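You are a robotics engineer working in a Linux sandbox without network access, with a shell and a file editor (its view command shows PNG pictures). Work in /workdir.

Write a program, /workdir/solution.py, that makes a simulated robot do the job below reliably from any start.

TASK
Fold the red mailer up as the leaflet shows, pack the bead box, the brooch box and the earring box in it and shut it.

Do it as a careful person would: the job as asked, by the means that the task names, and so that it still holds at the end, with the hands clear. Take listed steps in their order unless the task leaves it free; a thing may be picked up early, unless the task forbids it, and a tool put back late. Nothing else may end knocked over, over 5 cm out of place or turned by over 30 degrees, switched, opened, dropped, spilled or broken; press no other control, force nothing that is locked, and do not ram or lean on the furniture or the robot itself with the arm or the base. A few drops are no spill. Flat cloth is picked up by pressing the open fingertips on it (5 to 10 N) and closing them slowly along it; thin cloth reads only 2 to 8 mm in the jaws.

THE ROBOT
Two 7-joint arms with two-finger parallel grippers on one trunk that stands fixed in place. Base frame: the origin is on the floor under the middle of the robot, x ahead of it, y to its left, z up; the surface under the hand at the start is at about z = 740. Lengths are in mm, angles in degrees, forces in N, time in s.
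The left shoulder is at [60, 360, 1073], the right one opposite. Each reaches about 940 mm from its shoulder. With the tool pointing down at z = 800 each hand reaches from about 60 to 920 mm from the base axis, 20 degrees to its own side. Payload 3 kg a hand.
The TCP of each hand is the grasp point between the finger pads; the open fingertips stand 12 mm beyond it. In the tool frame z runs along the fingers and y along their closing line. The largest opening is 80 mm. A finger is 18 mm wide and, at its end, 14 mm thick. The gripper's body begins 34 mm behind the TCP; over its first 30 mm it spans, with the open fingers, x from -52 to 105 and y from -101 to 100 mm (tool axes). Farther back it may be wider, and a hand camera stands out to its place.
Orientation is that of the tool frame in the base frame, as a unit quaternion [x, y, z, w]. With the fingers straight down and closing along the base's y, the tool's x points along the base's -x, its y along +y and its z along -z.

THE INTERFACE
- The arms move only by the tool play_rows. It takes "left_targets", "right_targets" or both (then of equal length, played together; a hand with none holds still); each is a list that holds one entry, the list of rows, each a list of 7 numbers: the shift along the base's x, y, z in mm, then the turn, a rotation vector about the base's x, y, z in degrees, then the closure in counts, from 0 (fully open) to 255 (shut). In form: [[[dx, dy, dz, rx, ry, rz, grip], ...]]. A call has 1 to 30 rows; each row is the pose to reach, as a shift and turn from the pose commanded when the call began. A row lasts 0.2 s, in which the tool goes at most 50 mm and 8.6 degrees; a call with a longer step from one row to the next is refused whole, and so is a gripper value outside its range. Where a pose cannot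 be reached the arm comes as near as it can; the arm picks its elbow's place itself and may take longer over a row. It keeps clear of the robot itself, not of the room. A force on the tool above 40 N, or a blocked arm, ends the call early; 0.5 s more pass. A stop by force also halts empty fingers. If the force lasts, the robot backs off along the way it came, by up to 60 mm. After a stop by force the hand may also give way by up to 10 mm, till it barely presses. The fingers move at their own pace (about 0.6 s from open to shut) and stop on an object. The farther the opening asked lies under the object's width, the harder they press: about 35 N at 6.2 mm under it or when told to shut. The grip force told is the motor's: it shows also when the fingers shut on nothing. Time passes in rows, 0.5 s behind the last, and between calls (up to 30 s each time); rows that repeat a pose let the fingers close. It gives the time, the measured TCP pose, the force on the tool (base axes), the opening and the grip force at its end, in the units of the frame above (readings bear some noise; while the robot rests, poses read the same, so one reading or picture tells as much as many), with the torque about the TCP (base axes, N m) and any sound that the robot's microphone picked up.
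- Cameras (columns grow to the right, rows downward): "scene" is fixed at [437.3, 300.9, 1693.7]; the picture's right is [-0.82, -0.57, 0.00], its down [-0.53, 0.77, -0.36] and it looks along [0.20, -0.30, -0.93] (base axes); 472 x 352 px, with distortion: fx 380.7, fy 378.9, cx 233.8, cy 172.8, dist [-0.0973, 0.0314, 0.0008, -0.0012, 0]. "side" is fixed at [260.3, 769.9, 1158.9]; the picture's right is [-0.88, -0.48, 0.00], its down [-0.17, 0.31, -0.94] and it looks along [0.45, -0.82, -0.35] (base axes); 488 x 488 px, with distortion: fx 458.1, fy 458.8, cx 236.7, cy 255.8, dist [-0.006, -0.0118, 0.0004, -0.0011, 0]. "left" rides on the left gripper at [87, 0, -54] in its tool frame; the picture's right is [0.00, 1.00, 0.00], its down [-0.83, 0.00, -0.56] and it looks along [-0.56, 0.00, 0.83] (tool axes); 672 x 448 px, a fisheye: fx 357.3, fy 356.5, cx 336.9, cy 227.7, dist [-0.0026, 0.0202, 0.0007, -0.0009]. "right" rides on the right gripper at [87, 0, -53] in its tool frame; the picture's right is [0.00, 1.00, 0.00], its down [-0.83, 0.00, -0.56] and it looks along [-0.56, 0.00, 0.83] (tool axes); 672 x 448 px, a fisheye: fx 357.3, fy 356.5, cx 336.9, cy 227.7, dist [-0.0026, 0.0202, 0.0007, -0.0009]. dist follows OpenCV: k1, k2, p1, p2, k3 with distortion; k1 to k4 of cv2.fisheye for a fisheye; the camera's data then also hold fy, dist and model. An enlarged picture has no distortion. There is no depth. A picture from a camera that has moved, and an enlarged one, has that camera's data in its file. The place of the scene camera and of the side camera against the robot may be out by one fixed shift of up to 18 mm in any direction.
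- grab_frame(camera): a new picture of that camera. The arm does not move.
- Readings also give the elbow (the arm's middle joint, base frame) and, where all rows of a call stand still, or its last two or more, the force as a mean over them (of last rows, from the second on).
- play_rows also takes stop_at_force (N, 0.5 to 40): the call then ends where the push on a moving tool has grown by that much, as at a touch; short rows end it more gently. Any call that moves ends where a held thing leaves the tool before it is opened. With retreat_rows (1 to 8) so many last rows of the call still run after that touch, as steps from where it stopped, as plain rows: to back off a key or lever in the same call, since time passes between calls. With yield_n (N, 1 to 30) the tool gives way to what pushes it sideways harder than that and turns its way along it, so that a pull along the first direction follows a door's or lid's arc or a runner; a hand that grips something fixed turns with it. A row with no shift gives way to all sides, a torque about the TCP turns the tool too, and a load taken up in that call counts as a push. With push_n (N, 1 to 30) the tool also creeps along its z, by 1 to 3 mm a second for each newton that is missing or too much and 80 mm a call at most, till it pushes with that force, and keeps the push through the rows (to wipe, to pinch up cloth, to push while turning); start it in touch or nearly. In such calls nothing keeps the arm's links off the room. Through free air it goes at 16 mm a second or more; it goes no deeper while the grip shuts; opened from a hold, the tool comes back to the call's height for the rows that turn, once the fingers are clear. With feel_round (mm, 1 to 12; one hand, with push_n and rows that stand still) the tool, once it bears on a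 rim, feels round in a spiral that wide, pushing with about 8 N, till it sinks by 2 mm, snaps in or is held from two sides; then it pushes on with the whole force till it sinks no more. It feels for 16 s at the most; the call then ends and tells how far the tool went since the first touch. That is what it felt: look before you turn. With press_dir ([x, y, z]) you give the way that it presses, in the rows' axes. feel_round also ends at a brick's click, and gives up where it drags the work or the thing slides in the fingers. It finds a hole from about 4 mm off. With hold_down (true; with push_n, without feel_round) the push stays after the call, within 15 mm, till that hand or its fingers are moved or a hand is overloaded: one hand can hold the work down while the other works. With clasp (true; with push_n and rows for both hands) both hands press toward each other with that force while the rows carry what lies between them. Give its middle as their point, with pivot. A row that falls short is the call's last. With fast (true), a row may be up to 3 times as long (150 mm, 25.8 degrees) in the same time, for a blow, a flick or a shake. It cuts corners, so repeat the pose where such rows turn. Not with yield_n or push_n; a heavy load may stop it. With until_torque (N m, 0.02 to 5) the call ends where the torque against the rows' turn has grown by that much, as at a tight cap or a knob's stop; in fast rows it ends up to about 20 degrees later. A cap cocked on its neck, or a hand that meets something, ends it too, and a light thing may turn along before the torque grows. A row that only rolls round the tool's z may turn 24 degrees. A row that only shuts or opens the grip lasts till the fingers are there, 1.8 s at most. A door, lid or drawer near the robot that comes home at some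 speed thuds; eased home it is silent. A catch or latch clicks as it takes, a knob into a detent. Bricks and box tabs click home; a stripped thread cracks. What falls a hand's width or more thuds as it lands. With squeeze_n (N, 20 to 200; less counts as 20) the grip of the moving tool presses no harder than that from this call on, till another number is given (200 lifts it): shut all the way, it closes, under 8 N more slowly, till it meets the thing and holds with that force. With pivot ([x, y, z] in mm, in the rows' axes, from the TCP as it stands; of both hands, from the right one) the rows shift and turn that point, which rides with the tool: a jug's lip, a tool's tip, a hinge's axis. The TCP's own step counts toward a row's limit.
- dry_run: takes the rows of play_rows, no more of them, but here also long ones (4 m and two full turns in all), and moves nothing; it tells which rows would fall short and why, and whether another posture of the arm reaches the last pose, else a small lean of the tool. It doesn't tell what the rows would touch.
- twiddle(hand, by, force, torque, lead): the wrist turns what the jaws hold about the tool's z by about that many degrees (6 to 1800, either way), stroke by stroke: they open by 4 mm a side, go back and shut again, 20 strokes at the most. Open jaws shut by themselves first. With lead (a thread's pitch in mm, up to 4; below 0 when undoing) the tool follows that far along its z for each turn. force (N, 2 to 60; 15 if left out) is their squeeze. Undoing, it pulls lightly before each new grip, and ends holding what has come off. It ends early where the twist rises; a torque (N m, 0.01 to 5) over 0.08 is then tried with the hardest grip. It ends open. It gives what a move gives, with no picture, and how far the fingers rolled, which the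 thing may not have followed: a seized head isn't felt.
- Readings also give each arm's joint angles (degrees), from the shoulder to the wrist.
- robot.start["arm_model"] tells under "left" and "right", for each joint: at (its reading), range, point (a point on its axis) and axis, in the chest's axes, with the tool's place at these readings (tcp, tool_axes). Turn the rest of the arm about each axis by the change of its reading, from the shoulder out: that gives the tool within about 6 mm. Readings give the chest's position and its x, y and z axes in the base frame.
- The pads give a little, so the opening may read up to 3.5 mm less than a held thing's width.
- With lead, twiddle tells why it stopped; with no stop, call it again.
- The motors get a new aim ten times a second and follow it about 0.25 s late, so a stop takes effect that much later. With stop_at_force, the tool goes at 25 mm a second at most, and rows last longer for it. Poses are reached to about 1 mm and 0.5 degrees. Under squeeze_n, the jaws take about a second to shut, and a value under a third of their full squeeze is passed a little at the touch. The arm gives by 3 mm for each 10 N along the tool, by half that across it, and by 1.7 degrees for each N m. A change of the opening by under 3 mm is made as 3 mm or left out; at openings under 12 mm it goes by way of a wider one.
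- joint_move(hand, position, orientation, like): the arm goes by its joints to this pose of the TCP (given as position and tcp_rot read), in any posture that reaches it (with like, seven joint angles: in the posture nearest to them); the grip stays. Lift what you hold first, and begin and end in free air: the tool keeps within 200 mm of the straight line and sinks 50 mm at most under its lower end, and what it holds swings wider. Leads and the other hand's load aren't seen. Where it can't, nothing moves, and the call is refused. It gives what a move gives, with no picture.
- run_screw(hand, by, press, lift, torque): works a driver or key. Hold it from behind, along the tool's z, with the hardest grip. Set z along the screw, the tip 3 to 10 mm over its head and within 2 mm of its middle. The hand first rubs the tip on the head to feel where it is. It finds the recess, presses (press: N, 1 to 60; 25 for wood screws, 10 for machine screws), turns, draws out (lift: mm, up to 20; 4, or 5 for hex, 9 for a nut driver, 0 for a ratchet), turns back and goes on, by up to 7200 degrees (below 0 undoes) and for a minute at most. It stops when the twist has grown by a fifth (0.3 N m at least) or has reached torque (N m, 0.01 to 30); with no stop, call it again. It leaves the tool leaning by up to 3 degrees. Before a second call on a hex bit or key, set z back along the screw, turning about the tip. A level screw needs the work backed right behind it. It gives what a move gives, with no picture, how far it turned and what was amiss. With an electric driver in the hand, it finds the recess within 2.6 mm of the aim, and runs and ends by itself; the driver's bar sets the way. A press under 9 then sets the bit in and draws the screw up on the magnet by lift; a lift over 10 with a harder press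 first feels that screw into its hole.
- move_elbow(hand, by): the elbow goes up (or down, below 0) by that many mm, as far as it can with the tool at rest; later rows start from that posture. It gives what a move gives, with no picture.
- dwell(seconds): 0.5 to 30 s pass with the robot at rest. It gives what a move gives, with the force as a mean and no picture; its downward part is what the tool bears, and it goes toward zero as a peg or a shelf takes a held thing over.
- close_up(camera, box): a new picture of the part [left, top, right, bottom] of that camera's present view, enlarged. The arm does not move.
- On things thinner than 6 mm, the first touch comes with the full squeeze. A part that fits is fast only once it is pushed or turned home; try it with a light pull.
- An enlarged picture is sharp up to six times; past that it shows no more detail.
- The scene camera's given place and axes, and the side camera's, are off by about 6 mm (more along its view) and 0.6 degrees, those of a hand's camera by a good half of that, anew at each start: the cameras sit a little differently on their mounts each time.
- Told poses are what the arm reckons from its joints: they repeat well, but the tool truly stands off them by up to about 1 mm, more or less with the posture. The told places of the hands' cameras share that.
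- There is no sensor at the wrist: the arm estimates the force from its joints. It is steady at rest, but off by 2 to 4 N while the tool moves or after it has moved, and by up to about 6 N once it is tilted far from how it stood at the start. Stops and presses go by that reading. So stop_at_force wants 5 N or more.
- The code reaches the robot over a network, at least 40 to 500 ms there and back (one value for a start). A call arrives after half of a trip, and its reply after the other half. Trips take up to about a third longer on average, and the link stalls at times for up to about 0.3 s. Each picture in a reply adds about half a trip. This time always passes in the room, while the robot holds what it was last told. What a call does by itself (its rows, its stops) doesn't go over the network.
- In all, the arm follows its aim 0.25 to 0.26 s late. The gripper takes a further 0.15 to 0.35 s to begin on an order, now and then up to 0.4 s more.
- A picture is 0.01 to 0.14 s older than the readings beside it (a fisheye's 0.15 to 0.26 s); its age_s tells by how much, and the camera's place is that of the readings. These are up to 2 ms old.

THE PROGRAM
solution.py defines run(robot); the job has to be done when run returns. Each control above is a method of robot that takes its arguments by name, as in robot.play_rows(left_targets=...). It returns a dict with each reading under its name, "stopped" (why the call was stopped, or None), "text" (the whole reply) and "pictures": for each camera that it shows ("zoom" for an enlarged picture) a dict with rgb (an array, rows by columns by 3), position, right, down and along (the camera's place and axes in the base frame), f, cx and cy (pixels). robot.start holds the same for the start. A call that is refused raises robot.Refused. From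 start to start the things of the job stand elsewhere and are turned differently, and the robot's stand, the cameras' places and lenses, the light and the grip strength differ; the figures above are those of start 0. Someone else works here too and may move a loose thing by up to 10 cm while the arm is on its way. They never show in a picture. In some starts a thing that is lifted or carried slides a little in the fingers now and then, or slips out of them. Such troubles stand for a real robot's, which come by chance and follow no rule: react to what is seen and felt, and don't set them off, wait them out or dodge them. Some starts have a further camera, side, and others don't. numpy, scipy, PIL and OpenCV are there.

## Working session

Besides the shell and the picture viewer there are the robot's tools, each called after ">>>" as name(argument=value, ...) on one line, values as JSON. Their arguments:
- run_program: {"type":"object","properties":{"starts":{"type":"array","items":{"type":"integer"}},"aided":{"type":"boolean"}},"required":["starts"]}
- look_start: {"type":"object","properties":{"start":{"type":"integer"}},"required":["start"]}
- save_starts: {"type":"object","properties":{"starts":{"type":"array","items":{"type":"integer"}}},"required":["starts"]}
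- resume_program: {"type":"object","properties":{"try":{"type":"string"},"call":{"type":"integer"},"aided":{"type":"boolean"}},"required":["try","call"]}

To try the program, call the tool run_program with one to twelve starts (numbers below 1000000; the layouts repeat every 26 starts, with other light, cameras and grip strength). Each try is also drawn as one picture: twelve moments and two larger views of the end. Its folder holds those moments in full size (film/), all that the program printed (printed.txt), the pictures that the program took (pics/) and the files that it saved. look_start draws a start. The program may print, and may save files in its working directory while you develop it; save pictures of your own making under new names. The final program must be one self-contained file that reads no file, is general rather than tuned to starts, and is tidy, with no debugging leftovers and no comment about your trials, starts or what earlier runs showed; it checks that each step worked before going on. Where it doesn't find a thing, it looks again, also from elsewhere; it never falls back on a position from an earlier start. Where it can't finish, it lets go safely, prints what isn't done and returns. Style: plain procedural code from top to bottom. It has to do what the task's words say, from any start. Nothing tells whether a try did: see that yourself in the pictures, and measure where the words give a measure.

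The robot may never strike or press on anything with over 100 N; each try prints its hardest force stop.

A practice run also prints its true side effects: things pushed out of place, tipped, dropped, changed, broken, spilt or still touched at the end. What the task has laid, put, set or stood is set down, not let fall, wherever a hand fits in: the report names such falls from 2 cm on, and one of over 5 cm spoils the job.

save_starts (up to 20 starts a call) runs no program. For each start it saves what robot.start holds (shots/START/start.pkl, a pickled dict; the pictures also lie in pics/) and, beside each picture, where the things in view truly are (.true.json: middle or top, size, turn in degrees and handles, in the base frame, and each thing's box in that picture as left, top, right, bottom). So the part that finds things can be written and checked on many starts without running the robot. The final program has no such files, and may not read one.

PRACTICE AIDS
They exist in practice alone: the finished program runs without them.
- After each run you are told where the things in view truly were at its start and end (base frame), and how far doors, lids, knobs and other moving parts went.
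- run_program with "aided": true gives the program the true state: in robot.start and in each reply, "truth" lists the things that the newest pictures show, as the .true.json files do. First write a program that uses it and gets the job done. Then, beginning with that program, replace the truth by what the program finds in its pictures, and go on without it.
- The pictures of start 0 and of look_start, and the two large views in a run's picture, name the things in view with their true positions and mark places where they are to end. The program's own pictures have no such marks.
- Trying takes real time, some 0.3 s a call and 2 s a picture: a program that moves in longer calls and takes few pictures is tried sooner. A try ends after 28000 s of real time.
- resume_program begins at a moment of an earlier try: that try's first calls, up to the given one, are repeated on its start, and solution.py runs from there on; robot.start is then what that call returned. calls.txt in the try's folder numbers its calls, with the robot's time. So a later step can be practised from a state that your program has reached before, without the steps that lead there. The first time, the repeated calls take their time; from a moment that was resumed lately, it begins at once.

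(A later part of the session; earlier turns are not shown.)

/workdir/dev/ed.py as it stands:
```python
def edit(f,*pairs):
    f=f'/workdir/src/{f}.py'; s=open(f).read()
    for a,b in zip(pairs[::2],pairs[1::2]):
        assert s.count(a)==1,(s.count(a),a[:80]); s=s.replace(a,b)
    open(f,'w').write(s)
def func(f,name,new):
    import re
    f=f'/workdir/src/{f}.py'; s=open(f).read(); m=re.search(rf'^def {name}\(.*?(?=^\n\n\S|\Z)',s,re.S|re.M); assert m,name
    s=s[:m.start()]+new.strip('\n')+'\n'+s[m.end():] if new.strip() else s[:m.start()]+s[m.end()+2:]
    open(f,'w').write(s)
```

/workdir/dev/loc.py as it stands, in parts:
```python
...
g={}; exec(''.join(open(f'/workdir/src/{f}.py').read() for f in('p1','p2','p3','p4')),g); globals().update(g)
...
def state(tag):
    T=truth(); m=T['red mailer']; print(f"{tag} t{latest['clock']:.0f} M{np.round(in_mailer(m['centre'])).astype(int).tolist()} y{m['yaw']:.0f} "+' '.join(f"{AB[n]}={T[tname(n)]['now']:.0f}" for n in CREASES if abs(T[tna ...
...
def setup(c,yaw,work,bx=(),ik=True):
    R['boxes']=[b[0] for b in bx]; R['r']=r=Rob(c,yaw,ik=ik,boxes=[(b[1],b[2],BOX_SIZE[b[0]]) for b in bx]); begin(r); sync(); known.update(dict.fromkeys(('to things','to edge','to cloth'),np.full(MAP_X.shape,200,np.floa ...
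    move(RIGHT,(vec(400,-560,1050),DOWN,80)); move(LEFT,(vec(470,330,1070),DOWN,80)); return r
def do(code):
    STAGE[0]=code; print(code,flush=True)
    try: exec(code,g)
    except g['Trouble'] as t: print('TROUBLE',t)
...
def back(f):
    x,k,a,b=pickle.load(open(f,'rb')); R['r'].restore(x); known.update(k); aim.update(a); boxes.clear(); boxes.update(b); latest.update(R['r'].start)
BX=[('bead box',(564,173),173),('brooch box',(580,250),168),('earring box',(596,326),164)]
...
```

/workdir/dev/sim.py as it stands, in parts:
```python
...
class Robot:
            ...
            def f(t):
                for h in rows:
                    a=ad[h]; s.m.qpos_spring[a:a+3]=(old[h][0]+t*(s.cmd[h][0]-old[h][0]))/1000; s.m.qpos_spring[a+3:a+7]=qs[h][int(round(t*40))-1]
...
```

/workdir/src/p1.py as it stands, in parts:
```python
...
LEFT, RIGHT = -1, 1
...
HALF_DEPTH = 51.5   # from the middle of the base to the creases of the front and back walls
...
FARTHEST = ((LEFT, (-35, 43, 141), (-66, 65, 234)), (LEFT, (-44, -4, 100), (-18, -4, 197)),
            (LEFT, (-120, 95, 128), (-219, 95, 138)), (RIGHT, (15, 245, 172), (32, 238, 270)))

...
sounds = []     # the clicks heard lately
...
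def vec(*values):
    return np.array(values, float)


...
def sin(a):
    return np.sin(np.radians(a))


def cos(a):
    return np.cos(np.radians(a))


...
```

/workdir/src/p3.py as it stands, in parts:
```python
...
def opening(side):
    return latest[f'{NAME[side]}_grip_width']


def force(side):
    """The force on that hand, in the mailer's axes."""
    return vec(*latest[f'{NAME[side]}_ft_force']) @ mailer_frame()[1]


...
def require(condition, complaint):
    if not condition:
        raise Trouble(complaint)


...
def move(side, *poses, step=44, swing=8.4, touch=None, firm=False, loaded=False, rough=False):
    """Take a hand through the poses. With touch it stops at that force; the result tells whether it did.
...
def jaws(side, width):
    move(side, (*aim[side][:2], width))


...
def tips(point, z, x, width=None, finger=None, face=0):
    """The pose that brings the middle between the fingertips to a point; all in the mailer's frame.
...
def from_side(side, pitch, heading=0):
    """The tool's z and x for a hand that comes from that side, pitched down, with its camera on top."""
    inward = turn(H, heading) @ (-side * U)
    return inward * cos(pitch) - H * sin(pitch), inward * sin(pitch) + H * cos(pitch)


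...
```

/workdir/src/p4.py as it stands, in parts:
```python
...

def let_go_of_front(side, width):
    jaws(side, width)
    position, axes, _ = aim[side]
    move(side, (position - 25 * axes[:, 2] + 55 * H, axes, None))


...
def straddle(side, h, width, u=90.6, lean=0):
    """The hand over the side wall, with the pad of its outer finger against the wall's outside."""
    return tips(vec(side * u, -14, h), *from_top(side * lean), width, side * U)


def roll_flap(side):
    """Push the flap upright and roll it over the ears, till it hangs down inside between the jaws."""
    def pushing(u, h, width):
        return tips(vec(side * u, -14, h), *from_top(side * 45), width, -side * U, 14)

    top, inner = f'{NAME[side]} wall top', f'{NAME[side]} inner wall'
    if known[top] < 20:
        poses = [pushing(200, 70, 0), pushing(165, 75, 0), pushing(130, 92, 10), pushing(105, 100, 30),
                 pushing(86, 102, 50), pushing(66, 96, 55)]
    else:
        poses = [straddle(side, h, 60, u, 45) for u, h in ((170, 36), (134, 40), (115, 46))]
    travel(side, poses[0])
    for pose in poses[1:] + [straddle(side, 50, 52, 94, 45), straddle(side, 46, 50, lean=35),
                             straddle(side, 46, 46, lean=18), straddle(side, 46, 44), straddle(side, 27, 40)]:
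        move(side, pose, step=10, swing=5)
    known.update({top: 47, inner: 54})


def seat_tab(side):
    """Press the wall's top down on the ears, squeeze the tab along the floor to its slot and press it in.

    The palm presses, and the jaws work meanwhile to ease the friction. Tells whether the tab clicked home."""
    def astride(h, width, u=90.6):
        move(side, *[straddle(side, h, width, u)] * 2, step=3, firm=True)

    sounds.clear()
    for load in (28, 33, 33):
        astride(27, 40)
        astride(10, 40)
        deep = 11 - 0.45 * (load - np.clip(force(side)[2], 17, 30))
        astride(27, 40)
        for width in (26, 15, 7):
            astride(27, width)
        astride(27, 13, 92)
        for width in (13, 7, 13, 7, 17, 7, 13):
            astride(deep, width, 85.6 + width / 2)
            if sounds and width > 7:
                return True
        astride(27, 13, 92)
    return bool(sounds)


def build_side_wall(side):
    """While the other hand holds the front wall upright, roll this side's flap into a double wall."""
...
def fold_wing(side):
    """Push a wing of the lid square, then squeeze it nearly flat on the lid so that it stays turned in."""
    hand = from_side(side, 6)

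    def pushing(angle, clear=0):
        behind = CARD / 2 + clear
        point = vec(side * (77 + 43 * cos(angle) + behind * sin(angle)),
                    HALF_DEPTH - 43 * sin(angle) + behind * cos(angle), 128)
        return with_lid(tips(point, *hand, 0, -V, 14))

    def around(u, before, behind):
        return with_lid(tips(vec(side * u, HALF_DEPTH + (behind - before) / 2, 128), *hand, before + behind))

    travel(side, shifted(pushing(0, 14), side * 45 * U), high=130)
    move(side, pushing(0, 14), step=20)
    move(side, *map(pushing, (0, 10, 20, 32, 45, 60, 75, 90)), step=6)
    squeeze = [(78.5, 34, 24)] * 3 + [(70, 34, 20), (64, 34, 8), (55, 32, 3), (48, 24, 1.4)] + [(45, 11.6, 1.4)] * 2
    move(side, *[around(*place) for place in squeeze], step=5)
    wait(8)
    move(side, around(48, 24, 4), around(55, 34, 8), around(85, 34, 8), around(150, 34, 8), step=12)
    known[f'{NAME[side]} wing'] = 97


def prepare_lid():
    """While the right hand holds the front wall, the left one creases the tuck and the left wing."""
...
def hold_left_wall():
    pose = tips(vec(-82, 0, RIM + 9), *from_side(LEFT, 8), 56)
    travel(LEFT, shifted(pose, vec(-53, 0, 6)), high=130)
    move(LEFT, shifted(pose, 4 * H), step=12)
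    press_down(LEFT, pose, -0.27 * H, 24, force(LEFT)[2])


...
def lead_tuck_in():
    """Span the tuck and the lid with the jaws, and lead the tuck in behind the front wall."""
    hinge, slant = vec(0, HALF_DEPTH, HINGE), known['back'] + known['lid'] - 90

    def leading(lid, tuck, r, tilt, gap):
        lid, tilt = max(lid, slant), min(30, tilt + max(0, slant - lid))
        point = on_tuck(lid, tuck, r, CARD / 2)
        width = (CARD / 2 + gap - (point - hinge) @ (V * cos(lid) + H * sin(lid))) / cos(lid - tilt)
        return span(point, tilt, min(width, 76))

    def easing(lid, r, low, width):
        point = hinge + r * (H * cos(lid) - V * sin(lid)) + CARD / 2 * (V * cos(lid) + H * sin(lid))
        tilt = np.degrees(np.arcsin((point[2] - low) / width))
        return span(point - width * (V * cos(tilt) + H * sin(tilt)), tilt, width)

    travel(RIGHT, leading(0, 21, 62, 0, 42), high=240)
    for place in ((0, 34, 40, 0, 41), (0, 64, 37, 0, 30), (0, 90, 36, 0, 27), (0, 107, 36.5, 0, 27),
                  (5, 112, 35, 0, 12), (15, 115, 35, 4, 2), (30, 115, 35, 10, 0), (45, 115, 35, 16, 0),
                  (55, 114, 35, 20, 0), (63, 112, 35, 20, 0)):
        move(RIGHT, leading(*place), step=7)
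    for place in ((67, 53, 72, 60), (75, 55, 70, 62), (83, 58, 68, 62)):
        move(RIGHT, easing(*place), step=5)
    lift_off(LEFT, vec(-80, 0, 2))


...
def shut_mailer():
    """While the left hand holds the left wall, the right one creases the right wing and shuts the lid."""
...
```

```bash
cd /workdir/dev; cat > e20.py <<'E'
from ed import *
s=open('/workdir/src/p4.py').read().replace('let_go_of_front','let_go'); open('/workdir/src/p4.py','w').write(s)
func('p4','seat_tab','''def astride(side, *places):
    """Take the hand that straddles the side wall to these heights and openings, one after the other."""
    for h, width in places:
        move(side, *[straddle(side, h, width, min(85.6 + width / 2, 92) if width < 15 else 90.6)] * 2,
             step=3, firm=True)


def squeeze_wall(side):
    """Squeeze the inner wall up to the outer one, so that its tab slides along the floor to the slot."""
    astride(side, (27, 26), (27, 15), (27, 7))
    for _ in range(3):
        if opening(side) > 10.5:
            astride(side, (27, 24), (27, 7))
    astride(side, (27, 13), (21.5, 13), (21.5, 7))


def hold_back_upright(side):
    """Pinch the lid's flat wing and hold the back wall upright by it, so that the far ear lies low."""
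    def grip(u, v, h=120, width=60):
        return tips(vec(side * u, v, h), *from_side(side, 6), width)

    move(side, tips(vec(side * 190, -HALF_DEPTH, 130), *from_side(side, 50), 60), grip(185, 60), grip(140, 60))
    move(side, grip(104, 60), step=15)
    jaws(side, 0)
    require(1.2 < opening(side) < 6, 'the wing is not in the jaws')
    move(side, grip(104, HALF_DEPTH, width=0), step=4)


def seat_tab(side):
    """Press the tab into its slot with the palm on the wall's top. Tells whether it clicked home."""
    for deep in (11, 9.5, 8.5, 8.5):
        astride(side, (21.5, 13), (deep, 13))
        if sounds:
            return True
        astride(side, (21.5, 13), (21.5, 7), (deep, 7))
    return bool(sounds)
''')
edit('p4','''    roll_flap(side)
    clicked = seat_tab(side)
''','''    sounds.clear()
    roll_flap(side)
    squeeze_wall(side)
    if side == RIGHT:
        let_go(LEFT, 36)
        hold_back_upright(LEFT)
    clicked = seat_tab(side)
''',
'''        point = vec(side * (77 + 43 * cos(angle) + behind * sin(angle)),
                    HALF_DEPTH - 43 * sin(angle) + behind * cos(angle), 128)''','''        point = vec(side * (77 + 46 * cos(angle) + behind * sin(angle)),
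                    HALF_DEPTH - 46 * sin(angle) + behind * cos(angle), 116)''',
"(behind - before) / 2, 128)","(behind - before) / 2, 116)",
"    move(side, *map(pushing, (0, 10, 20, 32, 45, 60, 75, 90)), step=6)\n","    move(side, *map(pushing, (0, 10, 20, 32, 45)), step=6)\n    move(side, *map(pushing, (60, 75, 90)), step=1.6)\n",
"-0.27 * H, 24,","-0.27 * H, 28,",
'''((0, 34, 40, 0, 41), (0, 64, 37, 0, 30), (0, 90, 36, 0, 27), (0, 107, 36.5, 0, 27),
                  (5, 112, 35, 0, 12), (15, 115, 35, 4, 2), (30, 115, 35, 10, 0), (45, 115, 35, 16, 0),
                  (55, 114, 35, 20, 0), (63, 112, 35, 20, 0)):''','''((0, 34, 40, 0, 41), (0, 64, 37, -6, 30), (0, 90, 36, -16, 27), (0, 107, 36.5, -27, 20),
                  (5, 112, 35, -33, 8), (15, 114, 35, -25, 1), (30, 114, 35, -10, 0), (45, 114, 35, 5, 0),
                  (55, 114, 35, 15, 0), (63, 113, 35, 23, 0)):''',
'''"""Span the tuck and the lid with the jaws, and lead the tuck in behind the front wall."""''','''"""Span the tuck and the lid with the jaws, turn with them, and lead the tuck in behind the front wall."""''')
edit('p1',"(LEFT, (-120, 95, 128), (-219, 95, 138))","(LEFT, (-123, 82, 116), (-222, 82, 126))")
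E
python e20.py; cat > l2.py <<'E'
import loc,sys,os
from loc import *
r=setup((593,-130),-87,(570,-180,-95),BX,ik=True)
a=int(sys.argv[1])
if a==3:
    back('st3.pkl')
    for n in('roll_flap','squeeze_wall','hold_back_upright','seat_tab'):
        def w(f,n):
            def h(*a): x=f(*a); state('   '+n); print('     ',np.round(force(LEFT)),np.round(force(RIGHT)),round(opening(LEFT),1),round(opening(RIGHT),1)); return x
            return h
        g[n]=w(g[n],n)
    do('build_side_wall(RIGHT)'); do('build_side_wall(LEFT)')
else:
    back('st8.pkl'); do('prepare_lid()'); do('shut_mailer()')
E
(python l2.py 3 > l2a.txt 2>&1 &); python l2.py 8 2>&1 | cut -c1-200; sleep 20; cut -c1-200 l2a.txt
```

```text
prepare_lid()
  look  t7 M[-2, 10, 1] y-88 F=86 B=84 Lfe=89 Lbe=89 Lo=90 Lt=90 Li=90 Rfe=89 Rbe=89 Ro=90 Rt=90 Ri=90
  look  t19 M[0, 0, 1] y-88 F=90 B=84 Lfe=89 Lbe=89 Lo=90 Lt=90 Li=90 Rfe=89 Rbe=89 Ro=89 Rt=90 Ri=90
   ! fold_wing prepare_lid hit {'lid/right body': 2.4}
   ! fold_wing prepare_lid hit {'lid/right body': 1.9, 'right lid wing/right body': 0.2}
   ! fold_wing prepare_lid hit {'right lid wing/right body': 0.7, 'lid/right body': 0.5}
  look tuck,left wing t74 M[1, 0, 1] y-88 F=90 B=84 tuck=42 Lfe=89 Lbe=89 Lo=90 Lt=90 Li=90 Lw=90 Rfe=89 Rbe=89 Ro=90 Rt=90 Ri=90
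shut_mailer()
  look lid t94 M[-1, 1, 1] y-88 F=87 B=85 tuck=42 Lfe=89 Lbe=89 Lo=90 Lt=92 Li=89 Lw=90 Rfe=89 Rbe=89 Ro=90 Rt=90 Ri=90
  look right wing t132 M[0, 0, 1] y-88 F=86 B=84 tuck=42 Lfe=89 Lbe=89 Lo=89 Lt=92 Li=89 Lw=90 Rfe=89 Rbe=89 Ro=90 Rt=90 Ri=90 Rw=91
   ! lead_tuck_in shut_mailer hit {'tuck flap/right body': 0.4}
   ! lead_tuck_in shut_mailer hit {'tuck flap/right body': 3.0}
   ! lead_tuck_in shut_mailer hit {'tuck flap/right body': 7.9}
   ! lead_tuck_in shut_mailer hit {'tuck flap/right body': 8.5}
   ! lead_tuck_in shut_mailer hit {'tuck flap/right body': 7.8}
   ! lead_tuck_in shut_mailer hit {'tuck flap/right body': 11.3}
   ! lead_tuck_in shut_mailer hit {'tuck flap/right body': 10.6} force left row 0 [-23.  -3.  40.]
TROUBLE the right hand met something
build_side_wall(RIGHT)
  look  t10 M[0, 0, 1] y-96 F=83 B=84 Lfe=77 Lbe=75 Rfe=77 Rbe=75
  look right wall t44 M[1, 0, 3] y-96 F=90 B=83 Lfe=77 Lbe=75 Rfe=85 Rbe=79 Ro=47
   ! roll_flap h hands near 13 ('blk', 'body')
   ! roll_flap h hands near 13 ('blk', 'body')
   roll_flap t58 M[-2, 1, 2] y-96 F=90 B=82 Lfe=77 Lbe=75 Rfe=89 Rbe=89 Ro=90 Rt=90 Ri=53
      [-1.  0. -1.] [-1.  0.  4.] 3.2 39.9
   ! astride squeeze_wall hands near 12 ('blk', 'body')
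   ! astride squeeze_wall hands near 19 ('blk', 'body')
   ! astride squeeze_wall click right hands near 23 ('blk', 'body')
   ! astride squeeze_wall hands near 24 ('blk', 'body')
   ! astride squeeze_wall hands near 24 ('blk', 'body')
   ! astride squeeze_wall hands near 24 ('blk', 'body')
   squeeze_wall t64 M[0, 0, 2] y-96 F=90 B=83 Lfe=77 Lbe=75 Rfe=89 Rbe=89 Ro=89 Rt=90 Ri=91
      [3. 0. 0.] [-3. -0.  0.] 3.2 9.5
   ! jaws let_go hands near 25 ('blk', 'body')
   hold_back_upright t76 M[0, 1, 2] y-97 F=88 B=91 Lfe=77 Lbe=75 Rfe=89 Rbe=89 Ro=90 Rt=91 Ri=91
      [0. 1. 2.] [-0.  0.  0.] 3.2 9.5
   ! astride seat_tab hit {'right wall top/right body': 14.0}
   seat_tab t78 M[0, 1, 1] y-97 F=86 B=91 Lfe=77 Lbe=75 Rfe=89 Rbe=89 Ro=90 Rt=90 Ri=90
      [2. 1. 2.] [ 0. -0. 28.] 3.2 12.9
  look right wall t92 M[0, 1, 1] y-97 F=85 B=87 Lfe=77 Lbe=75 Rfe=89 Rbe=89 Ro=90 Rt=90 Ri=90
build_side_wall(LEFT)
  look  t95 M[0, 0, 1] y-97 F=85 B=87 Lfe=77 Lbe=75 Rfe=89 Rbe=89 Ro=90 Rt=90 Ri=90
  look left wall t128 M[-4, 0, 9] y-96 F=90 B=84 Lfe=85 Lbe=80 Lo=46 Rfe=89 Rbe=89 Ro=90 Rt=90 Ri=90
   ! roll_flap h hands near 13 ('body', 'blk')
   ! roll_flap h hands near 12 ('body', 'blk')
   roll_flap t141 M[5, 0, 2] y-97 F=90 B=84 Lfe=90 Lbe=90 Lo=90 Lt=96 Li=49 Rfe=89 Rbe=89 Ro=89 Rt=90 Ri=90
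      [1. 0. 4.] [ 1.  0. -1.] 40.0 3.2
   ! astride squeeze_wall hands near 10 ('body', 'blk')
   ! astride squeeze_wall click left hands near 17 ('body', 'blk')
   ! astride squeeze_wall hands near 20 ('body', 'blk')
   ! astride squeeze_wall hands near 22 ('body', 'blk')
   ! astride squeeze_wall hands near 21 ('body', 'blk')
   ! astride squeeze_wall hands near 21 ('body', 'blk')
   squeeze_wall t148 M[2, 0, 1] y-96 F=90 B=85 Lfe=89 Lbe=89 Lo=89 Lt=91 Li=90 Rfe=89 Rbe=89 Ro=89 Rt=90 Ri=90
      [11. -1.  3.] [-11.   1.  -1.] 9.5 3.2
   ! astride seat_tab hands near 22 ('body', 'blk')
   ! astride seat_tab hands near 22 ('body', 'blk') hit {'left wall top/left body': 11.3}
   seat_tab t150 M[3, 0, 2] y-96 F=90 B=85 Lfe=89 Lbe=89 Lo=89 Lt=91 Li=90 Rfe=89 Rbe=89 Ro=89 Rt=90 Ri=90
      [ 6.  0. 28.] [-5. -1. -1.] 13.4 3.2
   ! build_side_wall <module> hands near 23 ('body', 'blk')
  look left wall t162 M[5, 1, 1] y-96 F=88 B=85 Lfe=89 Lbe=89 Lo=90 Lt=90 Li=90 Rfe=89 Rbe=89 Ro=90 Rt=90 Ri=90
```

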